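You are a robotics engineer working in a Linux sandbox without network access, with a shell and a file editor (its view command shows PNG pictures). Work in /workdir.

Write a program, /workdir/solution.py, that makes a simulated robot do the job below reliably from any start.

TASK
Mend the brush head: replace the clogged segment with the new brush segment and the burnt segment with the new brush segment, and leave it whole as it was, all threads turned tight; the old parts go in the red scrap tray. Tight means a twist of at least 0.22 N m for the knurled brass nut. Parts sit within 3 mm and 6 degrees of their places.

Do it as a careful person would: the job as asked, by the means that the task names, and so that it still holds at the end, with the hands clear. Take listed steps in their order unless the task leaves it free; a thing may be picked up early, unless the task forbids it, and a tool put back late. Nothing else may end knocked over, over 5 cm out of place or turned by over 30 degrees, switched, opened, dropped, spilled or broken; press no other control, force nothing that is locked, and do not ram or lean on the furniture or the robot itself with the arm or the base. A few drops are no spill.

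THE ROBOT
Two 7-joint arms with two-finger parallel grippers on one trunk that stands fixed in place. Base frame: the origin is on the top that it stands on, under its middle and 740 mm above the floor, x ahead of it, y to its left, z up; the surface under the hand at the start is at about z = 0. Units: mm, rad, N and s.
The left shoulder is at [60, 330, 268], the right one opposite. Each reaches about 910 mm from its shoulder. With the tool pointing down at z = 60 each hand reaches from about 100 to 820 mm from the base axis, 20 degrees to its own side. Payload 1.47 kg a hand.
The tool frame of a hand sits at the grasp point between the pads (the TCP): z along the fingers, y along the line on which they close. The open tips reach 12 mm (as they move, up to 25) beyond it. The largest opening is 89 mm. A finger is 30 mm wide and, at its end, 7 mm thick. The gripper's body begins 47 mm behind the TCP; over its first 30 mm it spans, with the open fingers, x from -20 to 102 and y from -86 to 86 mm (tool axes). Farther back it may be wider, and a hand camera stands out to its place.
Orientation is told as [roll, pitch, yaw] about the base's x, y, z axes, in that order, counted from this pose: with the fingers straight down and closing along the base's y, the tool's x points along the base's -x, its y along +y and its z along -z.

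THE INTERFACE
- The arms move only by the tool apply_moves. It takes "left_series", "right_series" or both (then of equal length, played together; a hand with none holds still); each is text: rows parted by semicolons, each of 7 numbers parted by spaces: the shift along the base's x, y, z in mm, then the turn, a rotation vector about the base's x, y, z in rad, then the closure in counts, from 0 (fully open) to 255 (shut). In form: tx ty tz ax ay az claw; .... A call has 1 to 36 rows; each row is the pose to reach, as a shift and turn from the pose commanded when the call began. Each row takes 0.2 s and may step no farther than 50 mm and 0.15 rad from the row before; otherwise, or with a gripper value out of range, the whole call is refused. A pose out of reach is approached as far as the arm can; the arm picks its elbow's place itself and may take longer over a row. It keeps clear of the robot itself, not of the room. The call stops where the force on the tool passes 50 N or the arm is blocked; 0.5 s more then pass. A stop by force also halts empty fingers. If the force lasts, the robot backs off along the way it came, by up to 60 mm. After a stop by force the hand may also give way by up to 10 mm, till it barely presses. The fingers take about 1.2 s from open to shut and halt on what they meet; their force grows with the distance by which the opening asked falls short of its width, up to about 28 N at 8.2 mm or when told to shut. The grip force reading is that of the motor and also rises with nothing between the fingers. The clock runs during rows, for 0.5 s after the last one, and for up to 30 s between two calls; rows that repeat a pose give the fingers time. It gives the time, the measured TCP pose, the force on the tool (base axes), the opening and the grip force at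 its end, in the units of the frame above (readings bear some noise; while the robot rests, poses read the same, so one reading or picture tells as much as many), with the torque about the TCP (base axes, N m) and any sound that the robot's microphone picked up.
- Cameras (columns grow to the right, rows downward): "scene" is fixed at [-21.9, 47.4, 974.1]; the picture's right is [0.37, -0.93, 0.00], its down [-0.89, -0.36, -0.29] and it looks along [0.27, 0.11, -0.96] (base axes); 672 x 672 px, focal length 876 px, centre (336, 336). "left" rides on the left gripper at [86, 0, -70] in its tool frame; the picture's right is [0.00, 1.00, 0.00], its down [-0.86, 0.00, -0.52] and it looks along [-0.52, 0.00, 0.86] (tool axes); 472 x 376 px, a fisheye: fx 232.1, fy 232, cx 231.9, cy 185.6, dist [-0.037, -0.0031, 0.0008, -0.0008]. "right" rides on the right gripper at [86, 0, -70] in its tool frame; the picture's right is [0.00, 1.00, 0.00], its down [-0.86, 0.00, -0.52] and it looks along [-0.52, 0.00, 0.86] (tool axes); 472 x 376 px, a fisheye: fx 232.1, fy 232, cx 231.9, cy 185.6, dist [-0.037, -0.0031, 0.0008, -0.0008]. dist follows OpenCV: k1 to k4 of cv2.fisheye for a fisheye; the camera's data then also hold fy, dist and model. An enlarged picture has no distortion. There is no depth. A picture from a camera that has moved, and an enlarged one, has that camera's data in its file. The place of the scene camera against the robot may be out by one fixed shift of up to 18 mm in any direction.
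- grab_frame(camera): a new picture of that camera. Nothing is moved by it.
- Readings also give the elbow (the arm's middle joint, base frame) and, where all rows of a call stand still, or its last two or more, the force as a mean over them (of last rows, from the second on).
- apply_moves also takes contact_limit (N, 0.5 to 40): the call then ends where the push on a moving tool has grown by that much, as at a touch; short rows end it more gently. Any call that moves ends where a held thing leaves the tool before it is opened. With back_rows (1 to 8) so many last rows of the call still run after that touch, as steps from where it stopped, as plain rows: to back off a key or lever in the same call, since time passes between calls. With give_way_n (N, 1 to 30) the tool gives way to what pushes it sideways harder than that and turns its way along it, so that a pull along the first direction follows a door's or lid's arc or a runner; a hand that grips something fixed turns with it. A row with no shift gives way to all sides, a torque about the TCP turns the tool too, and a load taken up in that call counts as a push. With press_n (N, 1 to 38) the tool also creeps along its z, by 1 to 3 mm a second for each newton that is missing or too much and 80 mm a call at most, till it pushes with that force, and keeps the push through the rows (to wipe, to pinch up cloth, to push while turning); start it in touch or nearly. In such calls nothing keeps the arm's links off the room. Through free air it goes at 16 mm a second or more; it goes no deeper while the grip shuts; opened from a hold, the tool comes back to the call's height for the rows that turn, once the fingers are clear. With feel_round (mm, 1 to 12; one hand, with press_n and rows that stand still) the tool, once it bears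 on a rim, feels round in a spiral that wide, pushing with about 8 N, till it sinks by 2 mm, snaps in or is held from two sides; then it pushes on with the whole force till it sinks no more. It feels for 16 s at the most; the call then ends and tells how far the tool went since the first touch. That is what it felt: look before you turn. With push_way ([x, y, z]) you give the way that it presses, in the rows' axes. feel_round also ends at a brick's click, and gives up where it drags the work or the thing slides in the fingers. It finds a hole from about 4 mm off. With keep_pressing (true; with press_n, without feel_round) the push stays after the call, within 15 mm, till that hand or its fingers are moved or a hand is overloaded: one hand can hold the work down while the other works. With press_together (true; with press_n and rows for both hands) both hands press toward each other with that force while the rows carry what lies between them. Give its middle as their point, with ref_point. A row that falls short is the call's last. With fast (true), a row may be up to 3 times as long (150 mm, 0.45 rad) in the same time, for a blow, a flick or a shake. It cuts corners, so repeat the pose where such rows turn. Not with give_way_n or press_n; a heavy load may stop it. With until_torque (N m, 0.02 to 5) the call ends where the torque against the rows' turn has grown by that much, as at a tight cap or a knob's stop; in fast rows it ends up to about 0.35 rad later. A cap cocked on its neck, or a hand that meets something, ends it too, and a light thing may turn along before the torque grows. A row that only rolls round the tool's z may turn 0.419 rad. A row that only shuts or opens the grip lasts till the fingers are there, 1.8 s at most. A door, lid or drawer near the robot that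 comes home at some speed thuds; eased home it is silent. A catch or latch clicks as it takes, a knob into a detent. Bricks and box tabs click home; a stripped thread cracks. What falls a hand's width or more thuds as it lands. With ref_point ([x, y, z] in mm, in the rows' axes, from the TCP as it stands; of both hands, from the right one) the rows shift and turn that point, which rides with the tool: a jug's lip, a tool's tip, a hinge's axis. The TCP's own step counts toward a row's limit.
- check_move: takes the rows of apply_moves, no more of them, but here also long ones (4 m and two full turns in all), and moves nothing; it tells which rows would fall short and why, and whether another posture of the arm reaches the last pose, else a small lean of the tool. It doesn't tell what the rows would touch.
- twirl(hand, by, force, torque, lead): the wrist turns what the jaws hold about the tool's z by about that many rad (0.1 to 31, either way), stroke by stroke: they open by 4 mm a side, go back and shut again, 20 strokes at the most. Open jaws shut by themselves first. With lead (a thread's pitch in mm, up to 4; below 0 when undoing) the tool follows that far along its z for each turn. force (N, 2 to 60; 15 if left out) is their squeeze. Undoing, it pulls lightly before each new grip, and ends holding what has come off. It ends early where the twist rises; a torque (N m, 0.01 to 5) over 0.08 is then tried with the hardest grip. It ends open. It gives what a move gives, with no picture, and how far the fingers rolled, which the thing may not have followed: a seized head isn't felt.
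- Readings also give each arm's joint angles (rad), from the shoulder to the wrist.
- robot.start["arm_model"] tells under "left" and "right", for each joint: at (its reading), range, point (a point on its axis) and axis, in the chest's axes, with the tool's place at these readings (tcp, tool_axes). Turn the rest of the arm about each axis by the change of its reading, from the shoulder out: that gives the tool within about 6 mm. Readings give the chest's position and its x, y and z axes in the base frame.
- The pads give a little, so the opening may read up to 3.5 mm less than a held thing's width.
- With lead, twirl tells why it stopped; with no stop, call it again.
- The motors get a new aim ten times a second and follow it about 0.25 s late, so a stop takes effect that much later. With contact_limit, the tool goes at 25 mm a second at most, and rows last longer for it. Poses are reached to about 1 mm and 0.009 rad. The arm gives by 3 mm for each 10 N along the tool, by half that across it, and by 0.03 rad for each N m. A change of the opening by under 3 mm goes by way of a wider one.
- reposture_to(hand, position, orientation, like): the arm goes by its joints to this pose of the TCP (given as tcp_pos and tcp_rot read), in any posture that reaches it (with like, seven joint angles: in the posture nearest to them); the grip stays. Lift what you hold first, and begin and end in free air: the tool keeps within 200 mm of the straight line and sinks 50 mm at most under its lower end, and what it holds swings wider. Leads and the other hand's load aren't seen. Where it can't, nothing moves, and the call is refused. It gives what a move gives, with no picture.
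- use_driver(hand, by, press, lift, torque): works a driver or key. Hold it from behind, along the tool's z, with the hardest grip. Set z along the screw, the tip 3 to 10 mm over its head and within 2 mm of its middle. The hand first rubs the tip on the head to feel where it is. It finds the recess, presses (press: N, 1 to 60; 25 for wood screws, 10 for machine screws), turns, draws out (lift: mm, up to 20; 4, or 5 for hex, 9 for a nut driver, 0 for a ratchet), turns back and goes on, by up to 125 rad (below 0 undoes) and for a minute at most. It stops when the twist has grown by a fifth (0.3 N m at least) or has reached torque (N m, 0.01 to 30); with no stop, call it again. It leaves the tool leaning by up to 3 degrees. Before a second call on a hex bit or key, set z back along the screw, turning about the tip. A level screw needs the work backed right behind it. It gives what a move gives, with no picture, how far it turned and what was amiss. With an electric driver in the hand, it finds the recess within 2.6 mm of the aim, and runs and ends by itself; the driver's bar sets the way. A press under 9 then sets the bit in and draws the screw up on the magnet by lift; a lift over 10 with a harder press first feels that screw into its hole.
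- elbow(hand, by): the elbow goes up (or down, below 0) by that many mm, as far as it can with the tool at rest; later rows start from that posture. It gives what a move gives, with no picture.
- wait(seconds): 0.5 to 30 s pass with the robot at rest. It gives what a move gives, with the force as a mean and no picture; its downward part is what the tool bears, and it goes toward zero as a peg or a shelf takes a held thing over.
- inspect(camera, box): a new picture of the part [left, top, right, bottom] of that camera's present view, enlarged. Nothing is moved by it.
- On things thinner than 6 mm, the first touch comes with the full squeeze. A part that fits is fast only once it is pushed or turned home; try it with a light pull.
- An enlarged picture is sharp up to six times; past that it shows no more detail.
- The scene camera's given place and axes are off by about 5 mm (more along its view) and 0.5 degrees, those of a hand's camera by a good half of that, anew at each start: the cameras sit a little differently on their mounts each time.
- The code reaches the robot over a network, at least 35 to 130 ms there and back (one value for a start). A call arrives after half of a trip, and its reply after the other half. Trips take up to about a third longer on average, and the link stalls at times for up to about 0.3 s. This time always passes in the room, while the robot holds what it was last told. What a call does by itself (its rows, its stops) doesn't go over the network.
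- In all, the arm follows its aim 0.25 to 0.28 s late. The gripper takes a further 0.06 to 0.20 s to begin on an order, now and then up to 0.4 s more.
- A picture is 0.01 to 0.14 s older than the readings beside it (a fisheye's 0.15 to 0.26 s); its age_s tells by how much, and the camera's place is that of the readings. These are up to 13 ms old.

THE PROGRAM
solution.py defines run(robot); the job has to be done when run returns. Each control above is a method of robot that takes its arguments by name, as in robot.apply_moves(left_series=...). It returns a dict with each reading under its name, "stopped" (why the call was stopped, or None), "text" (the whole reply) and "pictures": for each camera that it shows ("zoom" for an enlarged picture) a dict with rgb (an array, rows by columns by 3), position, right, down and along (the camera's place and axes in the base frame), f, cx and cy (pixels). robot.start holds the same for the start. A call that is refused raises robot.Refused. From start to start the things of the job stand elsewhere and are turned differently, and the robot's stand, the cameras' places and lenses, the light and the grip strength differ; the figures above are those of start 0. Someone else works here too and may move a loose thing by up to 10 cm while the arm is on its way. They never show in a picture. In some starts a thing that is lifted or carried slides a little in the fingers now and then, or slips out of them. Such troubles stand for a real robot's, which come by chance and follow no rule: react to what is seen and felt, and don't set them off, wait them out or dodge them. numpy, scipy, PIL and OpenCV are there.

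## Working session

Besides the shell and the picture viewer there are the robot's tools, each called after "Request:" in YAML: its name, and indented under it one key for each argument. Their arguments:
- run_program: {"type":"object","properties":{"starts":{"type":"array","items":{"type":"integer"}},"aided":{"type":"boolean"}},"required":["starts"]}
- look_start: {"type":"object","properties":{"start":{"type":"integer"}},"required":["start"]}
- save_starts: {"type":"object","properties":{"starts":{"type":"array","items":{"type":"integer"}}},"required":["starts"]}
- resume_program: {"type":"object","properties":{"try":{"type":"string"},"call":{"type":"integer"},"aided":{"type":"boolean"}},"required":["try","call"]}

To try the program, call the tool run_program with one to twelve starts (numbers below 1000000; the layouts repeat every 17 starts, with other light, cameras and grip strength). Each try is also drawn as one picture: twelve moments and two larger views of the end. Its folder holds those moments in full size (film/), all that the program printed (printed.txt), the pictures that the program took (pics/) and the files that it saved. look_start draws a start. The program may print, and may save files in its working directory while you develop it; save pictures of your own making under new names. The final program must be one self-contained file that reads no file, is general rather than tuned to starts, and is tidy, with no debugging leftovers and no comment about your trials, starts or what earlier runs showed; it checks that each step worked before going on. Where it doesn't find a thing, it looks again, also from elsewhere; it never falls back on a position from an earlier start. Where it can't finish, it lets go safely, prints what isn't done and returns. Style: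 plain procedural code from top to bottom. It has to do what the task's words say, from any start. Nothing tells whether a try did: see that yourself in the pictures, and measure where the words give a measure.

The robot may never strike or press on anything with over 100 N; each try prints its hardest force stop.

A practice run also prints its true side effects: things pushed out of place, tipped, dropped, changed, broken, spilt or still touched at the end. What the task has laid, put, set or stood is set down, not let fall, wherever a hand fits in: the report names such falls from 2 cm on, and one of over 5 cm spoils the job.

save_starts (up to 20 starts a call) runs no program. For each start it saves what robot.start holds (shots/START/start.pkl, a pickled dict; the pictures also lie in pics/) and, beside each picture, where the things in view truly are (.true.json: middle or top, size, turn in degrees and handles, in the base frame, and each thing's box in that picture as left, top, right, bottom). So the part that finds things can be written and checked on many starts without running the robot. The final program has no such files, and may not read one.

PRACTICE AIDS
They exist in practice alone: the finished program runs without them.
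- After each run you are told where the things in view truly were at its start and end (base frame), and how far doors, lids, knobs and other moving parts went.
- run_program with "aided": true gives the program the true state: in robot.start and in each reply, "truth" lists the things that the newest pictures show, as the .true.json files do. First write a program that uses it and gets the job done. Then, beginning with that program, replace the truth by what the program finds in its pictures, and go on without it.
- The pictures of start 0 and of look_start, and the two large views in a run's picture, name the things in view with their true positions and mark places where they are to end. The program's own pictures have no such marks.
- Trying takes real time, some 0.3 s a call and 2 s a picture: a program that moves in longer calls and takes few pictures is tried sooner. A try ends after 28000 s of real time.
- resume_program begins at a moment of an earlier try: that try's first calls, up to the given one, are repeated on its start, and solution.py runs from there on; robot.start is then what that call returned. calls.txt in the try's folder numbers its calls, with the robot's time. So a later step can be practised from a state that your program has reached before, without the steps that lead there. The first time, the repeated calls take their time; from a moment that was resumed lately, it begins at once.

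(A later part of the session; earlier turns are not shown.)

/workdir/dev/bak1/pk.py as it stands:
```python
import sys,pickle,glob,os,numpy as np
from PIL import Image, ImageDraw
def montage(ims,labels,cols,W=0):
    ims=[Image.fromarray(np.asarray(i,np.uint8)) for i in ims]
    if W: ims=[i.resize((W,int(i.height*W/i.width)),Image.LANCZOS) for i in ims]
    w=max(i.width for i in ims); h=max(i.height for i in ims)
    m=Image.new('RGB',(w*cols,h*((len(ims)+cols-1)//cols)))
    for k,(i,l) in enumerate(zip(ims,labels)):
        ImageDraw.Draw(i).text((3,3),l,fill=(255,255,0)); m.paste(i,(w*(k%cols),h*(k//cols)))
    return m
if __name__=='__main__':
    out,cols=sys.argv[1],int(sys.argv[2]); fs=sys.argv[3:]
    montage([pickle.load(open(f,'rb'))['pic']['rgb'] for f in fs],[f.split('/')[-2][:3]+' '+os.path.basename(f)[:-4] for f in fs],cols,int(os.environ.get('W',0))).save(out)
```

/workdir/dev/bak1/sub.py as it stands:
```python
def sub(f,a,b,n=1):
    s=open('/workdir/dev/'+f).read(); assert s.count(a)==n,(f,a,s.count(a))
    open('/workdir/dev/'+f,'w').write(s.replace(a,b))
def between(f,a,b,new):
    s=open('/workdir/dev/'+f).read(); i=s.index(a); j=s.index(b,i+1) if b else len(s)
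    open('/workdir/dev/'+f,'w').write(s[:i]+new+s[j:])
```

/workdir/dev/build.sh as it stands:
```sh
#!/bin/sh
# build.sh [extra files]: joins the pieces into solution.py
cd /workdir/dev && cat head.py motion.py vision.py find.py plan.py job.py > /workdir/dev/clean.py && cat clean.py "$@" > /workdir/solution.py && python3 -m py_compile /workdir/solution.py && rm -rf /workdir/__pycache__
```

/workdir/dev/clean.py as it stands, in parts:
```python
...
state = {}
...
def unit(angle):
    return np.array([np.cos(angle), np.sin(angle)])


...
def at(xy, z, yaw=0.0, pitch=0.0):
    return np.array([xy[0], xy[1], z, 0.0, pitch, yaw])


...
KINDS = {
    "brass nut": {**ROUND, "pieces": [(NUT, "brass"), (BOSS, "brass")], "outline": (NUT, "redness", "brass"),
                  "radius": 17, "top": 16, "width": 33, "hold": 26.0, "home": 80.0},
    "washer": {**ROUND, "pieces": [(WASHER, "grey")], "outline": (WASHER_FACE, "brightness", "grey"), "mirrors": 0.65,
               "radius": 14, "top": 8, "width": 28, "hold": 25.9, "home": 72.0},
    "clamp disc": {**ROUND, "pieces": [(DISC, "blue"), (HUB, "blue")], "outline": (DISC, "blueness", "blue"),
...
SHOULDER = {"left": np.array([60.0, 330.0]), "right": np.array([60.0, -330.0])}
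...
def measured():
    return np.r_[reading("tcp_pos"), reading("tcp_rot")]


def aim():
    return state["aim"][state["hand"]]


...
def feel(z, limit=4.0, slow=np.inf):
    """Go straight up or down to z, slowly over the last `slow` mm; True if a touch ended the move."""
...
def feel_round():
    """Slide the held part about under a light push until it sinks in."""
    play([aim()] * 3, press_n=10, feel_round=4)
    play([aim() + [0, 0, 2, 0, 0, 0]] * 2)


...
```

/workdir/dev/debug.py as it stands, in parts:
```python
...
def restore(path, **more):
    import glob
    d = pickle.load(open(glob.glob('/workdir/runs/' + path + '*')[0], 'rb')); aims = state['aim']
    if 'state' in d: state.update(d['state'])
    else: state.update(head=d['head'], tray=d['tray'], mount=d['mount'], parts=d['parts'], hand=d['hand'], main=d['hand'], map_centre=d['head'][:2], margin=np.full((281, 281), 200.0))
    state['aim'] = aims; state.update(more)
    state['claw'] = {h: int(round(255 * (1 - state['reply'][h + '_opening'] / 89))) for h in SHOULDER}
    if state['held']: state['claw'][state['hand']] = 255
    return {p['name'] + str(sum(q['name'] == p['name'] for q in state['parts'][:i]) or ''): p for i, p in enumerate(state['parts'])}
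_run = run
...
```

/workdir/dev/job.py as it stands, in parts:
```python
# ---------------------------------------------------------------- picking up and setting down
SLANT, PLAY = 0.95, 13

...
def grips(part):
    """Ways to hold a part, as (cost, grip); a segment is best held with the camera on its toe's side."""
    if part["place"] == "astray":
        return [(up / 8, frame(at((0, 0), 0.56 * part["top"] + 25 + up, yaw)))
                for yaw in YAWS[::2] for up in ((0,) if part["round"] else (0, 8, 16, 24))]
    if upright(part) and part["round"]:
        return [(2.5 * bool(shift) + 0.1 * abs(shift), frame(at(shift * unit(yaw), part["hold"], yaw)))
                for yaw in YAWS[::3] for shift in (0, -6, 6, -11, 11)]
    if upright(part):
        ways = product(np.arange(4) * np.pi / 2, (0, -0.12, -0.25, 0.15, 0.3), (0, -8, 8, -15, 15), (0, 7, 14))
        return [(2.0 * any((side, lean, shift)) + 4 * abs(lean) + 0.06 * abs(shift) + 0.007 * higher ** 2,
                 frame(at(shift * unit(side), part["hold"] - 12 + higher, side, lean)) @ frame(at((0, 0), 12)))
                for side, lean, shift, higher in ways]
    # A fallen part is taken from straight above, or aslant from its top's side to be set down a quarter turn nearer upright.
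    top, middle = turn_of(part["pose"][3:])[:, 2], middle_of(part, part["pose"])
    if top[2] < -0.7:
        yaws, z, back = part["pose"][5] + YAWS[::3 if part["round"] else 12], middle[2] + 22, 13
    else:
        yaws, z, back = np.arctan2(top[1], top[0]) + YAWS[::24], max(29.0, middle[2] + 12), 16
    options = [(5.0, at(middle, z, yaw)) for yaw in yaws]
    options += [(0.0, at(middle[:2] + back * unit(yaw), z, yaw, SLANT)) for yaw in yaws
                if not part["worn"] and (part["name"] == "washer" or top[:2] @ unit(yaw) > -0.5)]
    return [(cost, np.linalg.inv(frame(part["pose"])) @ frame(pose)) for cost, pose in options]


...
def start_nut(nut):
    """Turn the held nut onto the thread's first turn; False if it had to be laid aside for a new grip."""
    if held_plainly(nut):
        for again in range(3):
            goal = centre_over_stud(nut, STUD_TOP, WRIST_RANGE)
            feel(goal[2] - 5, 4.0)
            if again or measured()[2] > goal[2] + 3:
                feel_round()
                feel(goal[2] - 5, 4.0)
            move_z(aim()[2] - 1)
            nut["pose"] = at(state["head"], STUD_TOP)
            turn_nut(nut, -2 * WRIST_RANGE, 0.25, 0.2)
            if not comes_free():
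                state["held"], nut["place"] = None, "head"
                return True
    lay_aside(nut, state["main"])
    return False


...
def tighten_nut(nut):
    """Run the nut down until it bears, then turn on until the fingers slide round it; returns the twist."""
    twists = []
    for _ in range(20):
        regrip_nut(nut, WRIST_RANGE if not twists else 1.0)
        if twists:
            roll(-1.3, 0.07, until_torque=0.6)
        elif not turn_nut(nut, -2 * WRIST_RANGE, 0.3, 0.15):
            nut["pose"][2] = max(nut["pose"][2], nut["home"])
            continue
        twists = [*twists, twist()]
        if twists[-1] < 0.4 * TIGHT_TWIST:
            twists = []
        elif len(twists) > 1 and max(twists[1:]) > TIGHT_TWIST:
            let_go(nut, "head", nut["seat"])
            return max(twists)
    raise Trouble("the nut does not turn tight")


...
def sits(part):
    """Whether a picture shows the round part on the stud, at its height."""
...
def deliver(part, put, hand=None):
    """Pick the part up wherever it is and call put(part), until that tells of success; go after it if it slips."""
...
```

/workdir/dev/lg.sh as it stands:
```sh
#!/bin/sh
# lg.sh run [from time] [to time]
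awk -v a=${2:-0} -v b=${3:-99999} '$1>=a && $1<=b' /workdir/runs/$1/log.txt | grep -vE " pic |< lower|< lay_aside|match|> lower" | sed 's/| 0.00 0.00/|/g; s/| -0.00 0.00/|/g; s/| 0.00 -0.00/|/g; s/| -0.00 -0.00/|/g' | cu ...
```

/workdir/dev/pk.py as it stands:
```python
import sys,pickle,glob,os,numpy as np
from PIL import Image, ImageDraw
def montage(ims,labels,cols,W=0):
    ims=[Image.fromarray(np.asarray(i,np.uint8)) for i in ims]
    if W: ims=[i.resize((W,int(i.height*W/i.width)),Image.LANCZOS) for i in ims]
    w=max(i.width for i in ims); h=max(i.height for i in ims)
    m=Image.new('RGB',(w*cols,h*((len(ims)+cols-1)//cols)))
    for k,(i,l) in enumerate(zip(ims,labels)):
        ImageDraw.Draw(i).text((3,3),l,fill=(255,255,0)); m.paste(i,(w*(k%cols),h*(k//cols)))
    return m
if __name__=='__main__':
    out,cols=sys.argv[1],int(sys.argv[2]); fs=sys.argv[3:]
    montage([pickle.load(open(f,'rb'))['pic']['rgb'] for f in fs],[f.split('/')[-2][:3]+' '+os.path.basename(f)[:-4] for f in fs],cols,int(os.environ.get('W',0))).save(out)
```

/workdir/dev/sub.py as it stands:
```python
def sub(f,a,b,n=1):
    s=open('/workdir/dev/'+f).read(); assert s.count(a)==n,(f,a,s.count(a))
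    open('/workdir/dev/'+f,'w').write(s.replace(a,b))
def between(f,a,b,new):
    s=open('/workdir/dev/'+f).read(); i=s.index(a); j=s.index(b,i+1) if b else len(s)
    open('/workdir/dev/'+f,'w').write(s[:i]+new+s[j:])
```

Request:
resume_program:
  try: "030_start5021"
  call: 411
  aided: true

```text
start 5021: the program ran to its end; ended at 1004 s after 184 calls; force stops 0; side effects: br nut is still touched; picture: runs/031_start5021/film.png
truly, at the start (base frame, mm): brush segment middle [274.0, -38.0, 26.0], turned -159.0 degrees; brush segment middle [380.0, 2.0, 72.0], turned -75.0 degrees; brush segment middle [422.0, 45.0, 72.0], turned -15.0 degrees; brush segment middle [406.0, 103.0, 72.0], turned 45.0 degrees; brush segment middle [216.0, -95.0, 26.0], turned 103.0 degrees; brush segment middle [306.0, 76.0, 72.0], turned 165.0 degrees; clamp disc middle [364.0, 60.0, 63.0], turned -135.0 degrees; steel washer middle [364.0, 60.0, 76.0], turned -135.0 degrees; knurled brass nut middle [364.0, 60.0, 88.0], turned -135.0 degrees; clogged segment middle [322.0, 18.0, 72.0], turned -135.0 degrees; burnt segment middle [349.0, 118.0, 72.0], turned 105.0 degrees; red scrap tray top [534.0, 202.0, 4.0], turned -135.0 degrees; leaflet middle [534.0, -127.0, 133.0], turned -135.0 degrees; scrap tray middle [534.0, 202.0, 18.0], turned -135.0 degrees
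truly, at the end (base frame, mm): brush segment middle [322.0, 18.0, 72.0], turned -134.0 degrees; brush segment middle [380.0, 2.0, 72.0], turned -74.0 degrees; brush segment middle [422.0, 45.0, 72.0], turned -14.0 degrees; brush segment middle [406.0, 102.0, 72.0], turned 46.0 degrees; brush segment middle [349.0, 118.0, 72.0], turned 106.0 degrees; brush segment middle [306.0, 76.0, 72.0], turned 166.0 degrees; clamp disc middle [364.0, 60.0, 63.0], turned -73.0 degrees; steel washer middle [364.0, 61.0, 76.0], turned 69.0 degrees; knurled brass nut middle [364.0, 60.0, 88.0], turned 79.0 degrees; clogged segment middle [505.0, 174.0, 30.0], turned -135.0 degrees; burnt segment middle [558.0, 226.0, 30.0], turned -135.0 degrees; red scrap tray top [534.0, 202.0, 4.0], turned -135.0 degrees; scrap tray middle [534.0, 202.0, 18.0], turned -135.0 degrees; leaflet middle [534.0, -127.0, 133.0], turned -135.0 degrees
[53.0]
steps 0.06 [0.2, 0.02, 0.21, 0.26, 0.23, 0.23, 0.22, 0.07] grip 27.3 op 33.7 wrist -0.94 [33.0]
still [0.04, 0.14, 0.17, 0.09, 0.11, 0.09, 0.1, 0.04] mean 0.098
steps 0.06 [-0.02, 0.27, 0.22, 0.25, 0.41, 0.37, 0.32, 0.0] grip 27.6 op 32.8 wrist -1.42 [15.0]
still [0.21, 0.2, 0.12, 0.3, 0.18, 0.24, 0.02, 0.28] mean 0.194
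steps 0.06 [0.39, 0.37, 0.26, 0.14, 0.37, 0.31, 0.27, -0.01] grip 27.8 op 33.8 wrist -1.90 [6.0]
still [-0.21, 0.19, 0.17, -0.06, 0.16, 0.05, 0.09, 0.06] mean 0.056
still [0.12, 0.18, 0.06, 0.1] mean 0.115
[12.0]
steps 0.06 [0.25, 0.25, 0.01, 0.0, 0.04, 0.39, 0.38, 0.43] grip 27.8 op 33.3 wrist 0.52 [7.0]
steps 0.06 [0.38, 0.36, 0.26, 0.18, 0.01, 0.02, -0.03, 0.19] grip 27.7 op 32.6 wrist 0.04 [6.0]
steps 0.06 [0.48, 0.31, 0.32, 0.27, 0.26, 0.17, 0.2, 0.06] grip 27.5 op 33.3 wrist -0.44 [4.0]
still [0.03, -0.13, -0.03, -0.05, 0.01, -0.16, -0.04, 0.15] mean -0.028
still [0.13, 0.28, 0.27, 0.11] mean 0.198
[9.0]
steps 0.06 [0.28, 0.2, 0.15, -0.03, -0.02, 0.07, 0.21, 0.49] grip 28.1 op 33.0 wrist 0.52 [7.0]
steps 0.06 [0.32, 0.37, 0.17, 0.32, -0.26, 0.09, -0.02, 0.14] grip 27.9 op 32.7 wrist 0.04 [6.0]
steps 0.06 [0.28, 0.08, 0.31, 0.26, 0.29, 0.14, 0.19, 0.17] grip 28.0 op 33.5 wrist -0.44 [3.0]
still [0.06, -0.22, -0.18, 0.13, -0.04, 0.1, 0.01, 0.38] mean 0.030
still [0.21, 0.4, 0.31, 0.23, 0.46, 0.19] mean 0.300
[9.0]
steps -0.04 [-0.23, 0.11, -0.29, -0.27, -0.04, -0.16, -0.1, -0.15] grip 28.5 op 32.7 wrist -0.68 [24.0]
steps -0.04 [0.17, -0.17, -0.18, -0.17, -0.15, -0.12, -0.19, -0.04] grip 28.0 op 32.7 wrist -0.36 [42.0]
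steps -0.04 [-0.04, -0.14, -0.16, -0.05, -0.14, -0.05, -0.04, 0.0] grip 28.0 op 32.7 wrist -0.04 [61.0]
steps -0.04 [-0.14, -0.07, -0.07, -0.04, -0.03, -0.02, -0.05, -0.1] grip 27.4 op 32.7 wrist 0.28 [79.0]
sim time 1003
```

```bash
cd /workdir/dev; python3 - <<'EOF'
from sub import *
sub('job.py','''            feel(goal[2] - 5, 4.0)
            if again or measured()[2] > goal[2] + 3:
                feel_round()
                feel(goal[2] - 5, 4.0)''','''            feel(goal[2] - 10, 4.0)
            if again or measured()[2] > goal[2] + 3:
                feel_round()
                feel(aim()[2] - 7, 4.0)''')
sub('job.py','elif len(twists) > 1 and max','elif len(twists) > 2 and max')
EOF
grep -E " 78[0-9]\.. s" ../runs/030_start5022/calls.txt; cat > exp5.py <<'EOF'
def mend(to_do):
    P=restore('030_start5022/s047')
    for q in state['parts']: q.update(KINDS[q['name']]); q['scores']=0.0
    deliver(P['brass nut'], start_nut)
    print(tighten_nut(P['brass nut']), sits(P['brass nut']))
EOF
./build.sh debug.py exp5.py
```

```text
427 781.2 s apply_moves
428 781.3 s inspect
429 782.1 s check_move
430 784.9 s apply_moves
431 785.0 s inspect
432 785.1 s check_move
433 788.3 s apply_moves
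434 789.9 s apply_moves
```

Request:
resume_program:
  try: "030_start5022"
  call: 430
  aided: true

```text
start 5022: the program crashed; ended at 790 s after 5 calls; force stops 0; side effects: none; picture: runs/032_start5022/film.png
truly, at the start (base frame, mm): brush segment middle [495.0, 65.0, 26.0], turned -17.0 degrees; brush segment middle [380.0, 2.0, 72.0], turned -75.0 degrees; brush segment middle [422.0, 45.0, 72.0], turned -15.0 degrees; brush segment middle [406.0, 103.0, 72.0], turned 45.0 degrees; brush segment middle [215.0, -56.0, 26.0], turned -109.0 degrees; brush segment middle [306.0, 76.0, 72.0], turned 165.0 degrees; clamp disc middle [364.0, 60.0, 63.0], turned -135.0 degrees; knurled brass nut middle [364.0, 60.0, 88.0], turned -135.0 degrees; clogged segment middle [322.0, 18.0, 72.0], turned -135.0 degrees; burnt segment middle [349.0, 118.0, 72.0], turned 105.0 degrees; red scrap tray top [534.0, 202.0, 4.0], turned -135.0 degrees; leaflet middle [538.0, -110.0, 133.0], turned -133.0 degrees; scrap tray middle [534.0, 202.0, 18.0], turned -135.0 degrees
truly, at the end (base frame, mm): brush segment middle [349.0, 118.0, 72.0], turned 105.0 degrees; brush segment middle [380.0, 2.0, 72.0], turned -75.0 degrees; brush segment middle [422.0, 45.0, 72.0], turned -15.0 degrees; brush segment middle [406.0, 103.0, 72.0], turned 45.0 degrees; brush segment middle [322.0, 18.0, 72.0], turned -135.0 degrees; brush segment middle [306.0, 75.0, 72.0], turned 165.0 degrees; clamp disc middle [364.0, 60.0, 63.0], turned -110.0 degrees; steel washer middle [364.0, 60.0, 76.0], turned 51.0 degrees; knurled brass nut middle [271.0, 97.0, 8.0], turned -100.0 degrees; clogged segment middle [506.0, 173.0, 30.0], turned -135.0 degrees;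 burnt segment middle [557.0, 226.0, 30.0], turned -135.0 degrees; red scrap tray top [534.0, 202.0, 4.0], turned -135.0 degrees; scrap tray middle [534.0, 202.0, 18.0], turned -135.0 degrees; leaflet middle [538.0, -110.0, 133.0], turned -133.0 degrees
Traceback (most recent call last):
  File "solution.py", line 1686, in run
    try: _run(_Proxy(robot))
         ~~~~^^^^^^^^^^^^^^^
  File "solution.py", line 1592, in run
    mend(to_do)
    ~~~~^^^^^^^
  File "solution.py", line 1693, in mend
    deliver(P['brass nut'], start_nut)
    ~~~~~~~^^^^^^^^^^^^^^^^^^^^^^^^^^^
  File "solution.py", line 1422, in deliver
    pick_from_bench(part, hand or state["main"])
    ~~~~~~~~~~~~~~~^^^^^^^^^^^^^^^^^^^^^^^^^^^^^
  File "solution.py", line 1618, in g
    try: r = f(*a, **k)
             ~^^^^^^^^^
  File "solution.py", line 1032, in pick_from_bench
    part["known"] = part["known"] or search(part)
                                     ~~~~~~^^^^^^
  File "solution.py", line 1618, in g
    try: r = f(*a, **k)
             ~^^^^^^^^^
  File "solution.py", line 995, in search
    if look_closely(part, part["pose"], 120):
       ~~~~~~~~~~~~^^^^^^^^^^^^^^^^^^^^^^^^^
  File "solution.py", line 988, in look_closely
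    return go_to_view(xy, 170) and locate(part, close_up(np.r_[xy[:2], 25], 100 + reach / 4), xy, reach)
                                                ~~~~~~~~^^^^^^^^^^^^^^^^^^^^^^^^^^^^^^^^^^^^
  File "solution.py", line 427, in close_up
    lens = {**state["robot"].start["pictures"][hand], "hand": None}
              ~~~~~~~~~~~~~~~~~~~~~~~~~~~~~~~~^^^^^^
KeyError: 'left'
```

```bash
cd /workdir; W=170 dev/lg.sh 032_start5022 | head -70
```

```text
  785 > pick_from_bench brass nut left
  785  > search brass nut
  787   go_to_best 24 -> [338.8 213.6 170.0 | 0.32] wrist -2.4 span 302
  787  ! search KeyError 'left'
  787 ! pick_from_bench KeyError 'left'
  787 > stand_back
```

```bash
cd /workdir/dev; python3 - <<'EOF'
from sub import *
sub('debug.py',"    state['aim'] = aims; state.update(more)\n","""    state['aim'] = aims; state.update(more)
    rb = state['robot']; rb.start = {**rb.start, 'pictures': {h: rb.r.grab_frame(camera=h)['pictures'][h] for h in SHOULDER}}
    for q in state['parts']: q.update(KINDS[q['name']]); q['scores'] = 0.0
""")
EOF
./build.sh debug.py exp5.py
```

```text
(no output)
```

Request:
resume_program:
  try: "030_start5022"
  call: 430
  aided: true

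```text
start 5022: the program ran to its end; ended at 1265 s after 335 calls; force stops 0; side effects: none; picture: runs/033_start5022/film.png
truly, at the start (base frame, mm): brush segment middle [495.0, 65.0, 26.0], turned -17.0 degrees; brush segment middle [380.0, 2.0, 72.0], turned -75.0 degrees; brush segment middle [422.0, 45.0, 72.0], turned -15.0 degrees; brush segment middle [406.0, 103.0, 72.0], turned 45.0 degrees; brush segment middle [215.0, -56.0, 26.0], turned -109.0 degrees; brush segment middle [306.0, 76.0, 72.0], turned 165.0 degrees; clamp disc middle [364.0, 60.0, 63.0], turned -135.0 degrees; knurled brass nut middle [364.0, 60.0, 88.0], turned -135.0 degrees; clogged segment middle [322.0, 18.0, 72.0], turned -135.0 degrees; burnt segment middle [349.0, 118.0, 72.0], turned 105.0 degrees; red scrap tray top [534.0, 202.0, 4.0], turned -135.0 degrees; leaflet middle [538.0, -110.0, 133.0], turned -133.0 degrees; scrap tray middle [534.0, 202.0, 18.0], turned -135.0 degrees
truly, at the end (base frame, mm): brush segment middle [349.0, 118.0, 72.0], turned 105.0 degrees; brush segment middle [380.0, 2.0, 72.0], turned -75.0 degrees; brush segment middle [422.0, 45.0, 72.0], turned -15.0 degrees; brush segment middle [406.0, 103.0, 72.0], turned 45.0 degrees; brush segment middle [322.0, 18.0, 72.0], turned -135.0 degrees; brush segment middle [307.0, 75.0, 72.0], turned 165.0 degrees; clamp disc middle [340.0, 244.0, 9.0], turned -19.0 degrees; steel washer middle [236.0, -21.0, 4.0], turned 51.0 degrees; knurled brass nut middle [271.0, 97.0, 8.0], turned -100.0 degrees; clogged segment middle [506.0, 173.0, 30.0], turned -135.0 degrees; burnt segment middle [557.0, 226.0, 30.0], turned -135.0 degrees; red scrap tray top [534.0, 202.0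, 4.0], turned -135.0 degrees; leaflet middle [538.0, -110.0, 133.0], turned -133.0 degrees; scrap tray middle [534.0, 202.0, 18.0], turned -135.0 degrees
Making room, as the brass nut could not be found and picked up.
Making room, as the brass nut could not be found and picked up.
Stopped: the brass nut could not be found and picked up. Not done: take off nut, washer and clamp disc; replace the clogged segment; replace the burnt segment; put disc, washer and nut back and turn the nut tight; put the old segments in the scrap tray.
sim time 1265
```

```bash
cd /workdir; W=170 dev/lg.sh 033_start5022 | head -70
```

```text
  785 > pick_from_bench brass nut left
  785  > search brass nut
  788   go_to_best 24 -> [338.8 213.6 170.0 | 0.32] wrist -2.4 span 302
  788   fit_edges redness [269.8 98.6 0.0 | 0.00] -> [269.6 98.8 0.0 | 0.00] agree 0.88 
  788   fit_edges redness [269.6 98.8 16.0 | 3.14 0.00 0.00] -> [269.7 97.2 16.0 | 3.14 0.00 0.00] agree 0.91 
  788   locate brass nut True [269.7 97.2 16.0 | 3.14 0.00 0.00] TRUE-err [-1.3, 0.2] z8.0 dyaw 100.0
  788  < search True
  788  check_move: left hand would fall short: row 6.., 14 (row 6: joint 4 at its end (1 is at the shoulder); short by 16.0 mm and 0.314 rad; another
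  788  check_move: left hand would fall short: row 21.., 28 (row 21: the arm would meet the robot's body; short by 7.0 mm and 0.0 rad; another postur
  791  go_to_best 32 -> [269.7 97.2 29.0 | -0.39] wrist -2.7 span 313
  795  fit_edges redness [267.9 96.1 0.0 | 0.00] -> [267.8 96.9 0.0 | 0.00] agree 0.97 
  795  fit_edges redness [267.8 96.9 16.0 | 3.14 0.00 0.00] -> [269.9 96.3 16.0 | 3.14 0.00 0.00] agree 0.82 
  795  locate brass nut True [269.9 96.3 16.0 | 3.14 0.00 0.00] TRUE-err [-1.1, -0.7] z8.0 dyaw 100.0
  799  feel 29.54 5.00 8 -> True z 48.10 F [-4.6, 1.4, 2.1] op 40.90
  799  > search brass nut
  807   go_to_best 24 -> [269.9 96.3 170.0 | 0.39] wrist -1.9 span 314
  807   fit_edges redness [269.5 96.1 0.0 | 0.00] -> [269.5 96.1 0.0 | 0.00] agree 0.80 
  807   fit_edges redness [269.5 96.1 16.0 | 3.14 0.00 0.00] -> [271.1 96.8 16.0 | 3.14 0.00 0.00] agree 0.82 
  807   locate brass nut True [271.1 96.8 16.0 | 3.14 0.00 0.00] TRUE-err [0.1, -0.2] z8.0 dyaw 100.0
  807  < search True
  807  check_move: left hand would fall short: row 6.., 14 (row 6: joint 4 at its end (1 is at the shoulder); short by 4.0 mm and 0.262 rad; another 
  807  check_move: left hand would fall short: row 21.., 28 (row 21: the arm would meet the robot's body; short by 6.0 mm and 0.0 rad; another postur
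  811  go_to_best 32 -> [271.1 96.8 29.0 | -0.39] wrist -2.7 span 315
  815  fit_edges redness [267.3 97.0 0.0 | 0.00] -> [267.8 97.1 0.0 | 0.00] agree 0.77 
  815  fit_edges redness [267.8 97.1 16.0 | 3.14 0.00 0.00] -> [269.9 96.5 16.0 | 3.14 0.00 0.00] agree 0.83 
  815  locate brass nut True [269.9 96.5 16.0 | 3.14 0.00 0.00] TRUE-err [-1.1, -0.5] z8.0 dyaw 100.0
  818  feel 29.54 5.00 8 -> True z 76.10 F [-0.2, -0.4, 0.0] op 39.60
  818  > search brass nut
  826   go_to_best 24 -> [269.9 96.5 170.0 | 0.39] wrist -1.9 span 314
  826   fit_edges redness [269.4 95.8 0.0 | 0.00] -> [269.6 96.2 0.0 | 0.00] agree 0.76 
  826   fit_edges redness [269.6 96.2 16.0 | 3.14 0.00 0.00] -> [271.1 96.9 16.0 | 3.14 0.00 0.00] agree 0.92 
  826   locate brass nut True [271.1 96.9 16.0 | 3.14 0.00 0.00] TRUE-err [0.1, -0.1] z8.0 dyaw 100.0
  826  < search True
  826  check_move: left hand would fall short: row 6.., 14 (row 6: joint 4 at its end (1 is at the shoulder); short by 4.0 mm and 0.279 rad; another 
  826  check_move: left hand would fall short: row 21.., 28 (row 21: the arm would meet the robot's body; short by 6.0 mm and 0.0 rad; another postur
  829  go_to_best 32 -> [271.1 96.9 29.0 | -0.39] wrist -2.7 span 315
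  833  fit_edges redness [267.3 96.1 0.0 | 0.00] -> [267.9 97.0 0.0 | 0.00] agree 0.94 
  833  fit_edges redness [267.9 97.0 16.0 | 3.14 0.00 0.00] -> [270.0 96.4 16.0 | 3.14 0.00 0.00] agree 0.81 
  833  locate brass nut True [270.0 96.4 16.0 | 3.14 0.00 0.00] TRUE-err [-1.0, -0.6] z8.0 dyaw 100.0
  836  feel 29.54 5.00 8 -> True z 76.10 F [-0.4, 0.7, 1.1] op 40.40
  836  > search brass nut
  844   go_to_best 24 -> [270.0 96.4 170.0 | 0.39] wrist -1.9 span 314
  844   fit_edges redness [269.5 95.7 0.0 | 0.00] -> [269.6 96.0 0.0 | 0.00] agree 0.76 
  844   fit_edges redness [269.6 96.0 16.0 | 3.14 0.00 0.00] -> [271.2 96.8 16.0 | 3.14 0.00 0.00] agree 0.80 
  844   locate brass nut True [271.2 96.8 16.0 | 3.14 0.00 0.00] TRUE-err [0.2, -0.2] z8.0 dyaw 100.0
  844  < search True
  844  check_move: left hand would fall short: row 6.., 14 (row 6: joint 4 at its end (1 is at the shoulder); short by 4.0 mm and 0.279 rad; another 
  844  check_move: left hand would fall short: row 21.., 28 (row 21: the arm would meet the robot's body; short by 8.0 mm and 0.0 rad; another postur
  848  go_to_best 32 -> [271.2 96.8 29.0 | -0.39] wrist -2.7 span 315
  852  fit_edges redness [267.9 97.1 0.0 | 0.00] -> [267.7 97.1 0.0 | 0.00] agree 0.92 
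  852  fit_edges redness [267.7 97.1 16.0 | 3.14 0.00 0.00] -> [269.8 96.5 16.0 | 3.14 0.00 0.00] agree 0.84 
  852  locate brass nut True [269.8 96.5 16.0 | 3.14 0.00 0.00] TRUE-err [-1.2, -0.5] z8.0 dyaw 100.0
  855  feel 29.54 5.00 8 -> True z 76.10 F [0.6, 0.8, 0.8] op 40.60
  855  > search brass nut
  862   go_to_best 24 -> [269.8 96.5 170.0 | 0.39] wrist -1.9 span 314
  862   fit_edges redness [269.3 96.3 0.0 | 0.00] -> [269.3 96.3 0.0 | 0.00] agree 0.75 
  862   fit_edges redness [269.3 96.3 16.0 | 3.14 0.00 0.00] -> [271.0 97.0 16.0 | 3.14 0.00 0.00] agree 0.86 
  862   locate brass nut True [271.0 97.0 16.0 | 3.14 0.00 0.00] TRUE-err [-0.0, 0.0] z8.0 dyaw 100.0
  862  < search True
  862  check_move: left hand would fall short: row 6.., 14 (row 6: joint 4 at its end (1 is at the shoulder); short by 4.0 mm and 0.279 rad; another 
  862  check_move: left hand would fall short: row 21.., 28 (row 21: the arm would meet the robot's body; short by 7.0 mm and 0.0 rad; another postur
  866  go_to_best 32 -> [271.0 97.0 29.0 | -0.39] wrist -2.7 span 314
  870  fit_edges redness [268.2 97.2 0.0 | 0.00] -> [267.9 97.2 0.0 | 0.00] agree 0.91 
  870  fit_edges redness [267.9 97.2 16.0 | 3.14 0.00 0.00] -> [269.9 96.5 16.0 | 3.14 0.00 0.00] agree 0.80 
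  870  locate brass nut True [269.9 96.5 16.0 | 3.14 0.00 0.00] TRUE-err [-1.1, -0.5] z8.0 dyaw 100.0
  873  feel 29.54 5.00 8 -> True z 75.80 F [0.1, 0.3, 1.1] op 40.30
  873  > search brass nut
  881   go_to_best 24 -> [269.9 96.5 170.0 | 0.39] wrist -1.9 span 314
  881   fit_edges redness [269.5 95.8 0.0 | 0.00] -> [269.5 96.1 0.0 | 0.00] agree 0.81 
  881   fit_edges redness [269.5 96.1 16.0 | 3.14 0.00 0.00] -> [271.1 96.8 16.0 | 3.14 0.00 0.00] agree 0.87 
```

```bash
cd /workdir/dev; python3 - <<'EOF'
from sub import *
sub('job.py','''    options = [(5.0, at(middle, z, yaw)) for yaw in yaws]''','''    options = [(5.0 + 0.2 * abs(shift), at(middle[:2] + shift * unit(yaw), z, yaw)) for yaw in yaws for shift in SHIFTS]''')
sub('job.py','for shift in (0, -6, 6, -11, 11)]','for shift in SHIFTS]')
sub('job.py','SLANT, PLAY = 0.95, 13','SLANT, PLAY, SHIFTS = 0.95, 13, (0, -6, 6, -11, 11)')
EOF
./build.sh debug.py exp5.py
```

```text
(no output)
```

Request:
resume_program:
  try: "030_start5022"
  call: 430
  aided: true

```text
start 5022: the program ran to its end; ended at 1140 s after 184 calls; force stops 0; side effects: none; picture: runs/034_start5022/film.png
truly, at the start (base frame, mm): brush segment middle [495.0, 65.0, 26.0], turned -17.0 degrees; brush segment middle [380.0, 2.0, 72.0], turned -75.0 degrees; brush segment middle [422.0, 45.0, 72.0], turned -15.0 degrees; brush segment middle [406.0, 103.0, 72.0], turned 45.0 degrees; brush segment middle [215.0, -56.0, 26.0], turned -109.0 degrees; brush segment middle [306.0, 76.0, 72.0], turned 165.0 degrees; clamp disc middle [364.0, 60.0, 63.0], turned -135.0 degrees; knurled brass nut middle [364.0, 60.0, 88.0], turned -135.0 degrees; clogged segment middle [322.0, 18.0, 72.0], turned -135.0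 degrees; burnt segment middle [349.0, 118.0, 72.0], turned 105.0 degrees; red scrap tray top [534.0, 202.0, 4.0], turned -135.0 degrees; leaflet middle [538.0, -110.0, 133.0], turned -133.0 degrees; scrap tray middle [534.0, 202.0, 18.0], turned -135.0 degrees
truly, at the end (base frame, mm): brush segment middle [349.0, 118.0, 72.0], turned 105.0 degrees; brush segment middle [380.0, 2.0, 72.0], turned -75.0 degrees; brush segment middle [422.0, 45.0, 72.0], turned -15.0 degrees; brush segment middle [406.0, 103.0, 72.0], turned 45.0 degrees; brush segment middle [322.0, 18.0, 72.0], turned -135.0 degrees; brush segment middle [306.0, 75.0, 72.0], turned 165.0 degrees; clamp disc middle [364.0, 60.0, 63.0], turned -110.0 degrees; steel washer middle [364.0, 60.0, 76.0], turned 51.0 degrees; knurled brass nut middle [228.0, -11.0, 8.0], turned 106.0 degrees; clogged segment middle [506.0, 173.0, 30.0], turned -135.0 degrees; burnt segment middle [557.0, 226.0, 30.0], turned -135.0 degrees; red scrap tray top [534.0, 202.0, 4.0], turned -135.0 degrees; leaflet middle [538.0, -110.0, 133.0], turned -133.0 degrees
Looking again, as the brass nut slipped out of the fingers.
Looking again, as the brass nut slipped out of the fingers.
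Taking up a new posture, as the left hand cannot reach where it has to go.
Stopped: it found no way there; nothing moved. Not done: take off nut, washer and clamp disc; replace the clogged segment; replace the burnt segment; put disc, washer and nut back and turn the nut tight; put the old segments in the scrap tray.
sim time 1140
```

```bash
cd /workdir; W=170 dev/lg.sh 034_start5022 | grep -v fit_edges | head -70
```

```text
  785 > pick_from_bench brass nut left
  785  > search brass nut
  788   go_to_best 24 -> [338.8 213.6 170.0 | 0.32] wrist -2.4 span 302
  788   locate brass nut True [269.7 97.2 16.0 | 3.14 0.00 0.00] TRUE-err [-1.3, 0.2] z8.0 dyaw 100.0
  788  < search True
  791  go_to_best 96 -> [264.1 99.5 29.0 | -0.39] wrist -2.7 span 308
  795  locate brass nut True [269.8 96.2 16.0 | 3.14 0.00 0.00] TRUE-err [-1.2, -0.8] z8.0 dyaw 100.0
  800  feel 29.54 5.00 8 -> False z 29.30 F [0.4, 0.9, 0.0] op 48.80
  804  close_on brass nut True op 33.00 [264.4 98.0 29.1 | -0.39] wrist -2.69
  804 > start_nut brass nut
  804  > lay_aside brass nut left
  804   REPLY apply_moves {} stopped= stopped in row 10 (left hand): the held thing left the tool; the commanded pose is now the measured one | 
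  806   ! go_to_best Dropped the brass nut slipped out of the fingers
  806  ! lay_aside Dropped the brass nut slipped out of the fingers
  806 ! start_nut Dropped the brass nut slipped out of the fingers
  806 > go_after brass nut
  810  > look_on_head brass nut
  842   find_on_head brass nut None ((knurled brass nut, (270.00, 97.00, 8.00)))
  842 > pick_from_bench brass nut left
  842  > search brass nut
  845   go_to_best 24 -> [264.9 96.7 170.0 | 0.32] wrist -2.0 span 311
  845   locate brass nut True [270.5 96.7 16.0 | 3.14 0.00 0.00] TRUE-err [0.5, -0.3] z8.0 dyaw 99.0
  845  < search True
  848  go_to_best 96 -> [260.3 100.9 29.0 | -0.39] wrist -2.7 span 304
  852  locate brass nut True [268.8 96.0 16.0 | 3.14 0.00 0.00] TRUE-err [-1.2, -1.0] z8.0 dyaw 99.0
  857  feel 29.54 5.00 8 -> False z 29.80 F [0.1, 1.3, -0.5] op 52.00
  860  close_on brass nut True op 32.70 [258.7 100.8 28.7 | -0.39] wrist -2.68
  860 > start_nut brass nut
  860  > lay_aside brass nut left
  867   go_to_best 96 -> [258.2 -65.8 29.0 | 0.52] wrist -1.5 span 443
  873    feel 4.04 4.00 41 -> True z 39.70 F [-0.8, -0.4, 0.6] op 32.70
  877    let_go brass nut bench [267.7 -60.3 16.0 | 3.14 0.00 0.92]
  877 < start_nut False
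  877 > pick_from_bench brass nut left
  880  go_to_best 80 -> [267.7 -60.3 42.0 | 1.18] wrist -0.9 span 442
  883  locate brass nut True [264.9 -62.1 16.0 | 3.14 0.00 0.00] TRUE-err [-0.1, -0.1] z8.0 dyaw 45.0
  892  go_to_best 96 -> [252.8 -57.1 29.0 | 0.00 0.95 2.75] wrist 0.7 span 432
  895  locate brass nut True [264.9 -61.6 16.0 | 3.14 0.00 0.00] TRUE-err [-0.1, 0.4] z8.0 dyaw 45.0
  900  feel 29.54 5.00 8 -> False z 29.60 F [-0.6, 0.2, 0.0] op 52.20
  902  close_on brass nut True op 33.30 [252.9 -56.0 29.5 | -0.00 0.95 2.75] wrist 0.71
  902 > start_nut brass nut
  902  > lay_aside brass nut left
  902   REPLY apply_moves {} stopped= stopped in row 9 (left hand): the held thing left the tool; the commanded pose is now the measured one | 
  905   ! go_to_best Dropped the brass nut slipped out of the fingers
  905  ! lay_aside Dropped the brass nut slipped out of the fingers
  905 ! start_nut Dropped the brass nut slipped out of the fingers
  905 > go_after brass nut
  908  > look_on_head brass nut
  933   find_on_head brass nut None ((knurled brass nut, (267.00, -71.00, 8.00)))
  933 > pick_from_bench brass nut left
  933  > search brass nut
  936   go_to_best 24 -> [252.3 -56.6 170.0 | 0.31] wrist -1.7 span 432
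  936   locate brass nut True [267.2 -70.9 16.0 | 3.14 0.00 0.00] TRUE-err [0.2, 0.1] z8.0 dyaw 47.0
  936  < search True
  936  check_move: left hand would fall short: row 14 (row 14: the arm would meet the robot's body; short by 10.0 mm and 0.0 rad; another posture of 
  936  check_move: left hand would fall short: row 23.., 28 (row 23: the arm would meet the robot's body; short by 20.0 mm and 0.0 rad; another postu
  936  check_move: left hand would fall short: row 12 (row 12: the arm would meet the robot's body; short by 7.0 mm and 0.0 rad; another posture of t
  936  check_move: left hand would fall short: row 25.., 28 (row 25: the arm would meet the robot's body; short by 19.0 mm and 0.0 rad; another postu
  945  REPLY apply_moves {} stopped= None | 
  946  REPLY apply_moves {} stopped= None | 
  946  ! go_to_best OutOfReach the left hand cannot reach where it has to go
  946 ! pick_from_bench OutOfReach the left hand cannot reach where it has to go
  946 > take_turn left
  947  check_move: left hand would fall short: row 2.., 7 (row 2: the arm would meet the robot's body; short by 20.0 mm and 0.0 rad; another posture 
  958 > pick_from_bench brass nut left
  965  go_to_best 96 -> [255.1 -65.9 29.0 | 0.00 0.95 2.75] wrist 0.7 span 441
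  968  locate brass nut True [267.3 -71.4 16.0 | 3.14 0.00 0.00] TRUE-err [0.3, -0.4] z8.0 dyaw 47.0
  974  feel 29.54 5.00 8 -> False z 29.40 F [0.3, -0.5, 0.7] op 52.00
  976  close_on brass nut True op 33.70 [255.8 -66.1 29.5 | 0.00 0.95 2.75] wrist 0.72
  976 > start_nut brass nut
```

```bash
cd /workdir; W=200 dev/lg.sh 034_start5022 976 | grep -v fit_edges | head -60; python3 dev/pk.py pics/a.png 4 $(ls runs/034_start5022/*.pkl | tail -8)
```

```text
  976  close_on brass nut True op 33.70 [255.8 -66.1 29.5 | 0.00 0.95 2.75] wrist 0.72
  976 > start_nut brass nut
  976  > lay_aside brass nut left
  986   go_to_best 96 -> [195.7 15.3 30.0 | 0.00 -0.62 1.57] wrist -0.4 span 343
  992    feel 4.98 4.00 41 -> True z 29.30 F [0.3, -0.5, 0.0] op 33.70
  997    let_go brass nut bench [195.7 28.4 17.0 | -1.57 1.18 0.00]
  997 < start_nut False
  997 > pick_from_bench brass nut left
 1000  go_to_best 80 -> [195.7 28.4 43.0 | 1.96] wrist -0.0 span 331
 1004  locate brass nut True [192.3 45.9 17.0 | 1.57 0.00 0.00] TRUE-err [0.3, 9.9] z16.0 dyaw -180.0
 1016  go_to_best 11 -> [192.3 21.0 29.0 | 0.00 0.95 -1.57] wrist 2.7 span 336
 1020  locate brass nut True [192.4 27.7 17.0 | 1.57 0.00 3.14] TRUE-err [0.4, -8.3] z16.0 dyaw 0.0
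 1022  check_move: left hand would fall short: row 3.., 14 (row 3: the arm would meet the robot's body; short by 2.0 mm and 0.157 rad; another postur
 1022  check_move: left hand would fall short: row 21.., 28 (row 21: the arm would meet the robot's body; short by 6.0 mm and 0.0 rad; another postur
 1033  go_to_best 11 -> [192.4 36.6 29.0 | 1.57] wrist -0.4 span 322
 1035  locate brass nut True [192.3 46.1 17.0 | 1.57 0.00 0.00] TRUE-err [0.3, 10.1] z16.0 dyaw -180.0
 1048  go_to_best 11 -> [192.3 21.1 29.0 | 0.00 0.95 -1.57] wrist 2.7 span 336
 1050  locate brass nut True [192.4 26.8 17.0 | 1.57 0.00 3.14] TRUE-err [0.4, -9.2] z16.0 dyaw 0.0
 1053  check_move: left hand would fall short: row 3.., 14 (row 3: the arm would meet the robot's body; short by 1.0 mm and 0.122 rad; another postur
 1069  go_to_best 11 -> [192.4 51.8 29.0 | -0.00 0.95 1.57] wrist -0.4 span 308
 1071  locate brass nut True [191.9 27.8 17.0 | 1.57 0.00 3.14] TRUE-err [-0.1, -8.2] z16.0 dyaw 0.0
 1076  feel 29.50 5.00 8 -> False z 28.90 F [-0.2, 0.1, -0.6] op 52.20
 1077  close_on brass nut True op 33.00 [191.9 53.0 28.9 | -0.00 0.95 1.57] wrist -0.45
 1077 > start_nut brass nut
 1077  > lay_aside brass nut left
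 1086   go_to_best 96 -> [227.7 -24.3 25.0 | 0.00 -0.62 1.57] wrist -0.4 span 392
 1092    feel -0.04 4.00 41 -> True z 28.80 F [-0.5, 0.6, 0.6] op 33.00
 1097    let_go brass nut bench [227.7 -12.3 0.0 | 3.14]
 1097 < start_nut False
 1097 > pick_from_bench brass nut left
 1100  go_to_best 80 -> [227.7 -12.3 26.0 | 1.18] wrist -0.8 span 381
 1102  locate brass nut True [228.2 -12.3 0.0 | 0.00] TRUE-err [-0.8, -0.3] z8.0 dyaw -105.0
 1107  feel 26.50 5.00 8 -> False z 26.40 F [1.0, 0.0, -0.6] op 46.20
 1109  close_on brass nut True op 33.50 [227.9 -12.3 26.4 | 1.18] wrist -0.85
 1109 > start_nut brass nut
 1109  > centre_over_stud brass nut 89.00 2.50
 1112   check_move: left hand would fall short: row 5.., 14 (row 5: joint 6, 7 at its end (1 is at the shoulder); short by 22.0 mm and 0.576 rad; anot
 1112   check_move: left hand would fall short: row 12.., 28 (row 12: joint 6, 7 at its end (1 is at the shoulder); short by 1.0 mm and 0.471 rad; ano
 1112   > take_turn left
 1113    check_move: left hand would fall short: row 5.., 7 (row 5: the arm would meet the other arm; short by 33.0 mm and 0.0 rad; another posture of 
 1118    REFUSED reposture_to it found no way there; nothing moved
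 1118   ! take_turn Refused it found no way there; nothing moved
 1118  ! centre_over_stud Refused it found no way there; nothing moved
 1118 ! start_nut Refused it found no way there; nothing moved
 1118 > stand_back
 1118  > lay_aside brass nut left
 1118   check_move: left hand would fall short: row 2.., 14 (row 2: the arm would meet the other arm; short by 28.0 mm and 0.0 rad; another posture of
 1118   check_move: left hand would fall short: row 6.., 14 (row 6: joint 5, 6 at its end (1 is at the shoulder); short by 19.0 mm and 0.0 rad; anothe
 1122   go_to_best 96 -> [227.7 -12.3 26.0 | 1.18] wrist -0.8 span 381
 1129    feel 1.00 4.00 41 -> True z 26.50 F [-0.8, 0.3, 0.5] op 33.50
 1134    let_go brass nut bench [227.7 -12.3 0.0 | 0.00]
 1135  check_move: left hand would fall short: row 7 (row 7: the arm would meet the other arm; short by 9.0 mm and 0.0 rad; another posture of the ar
```

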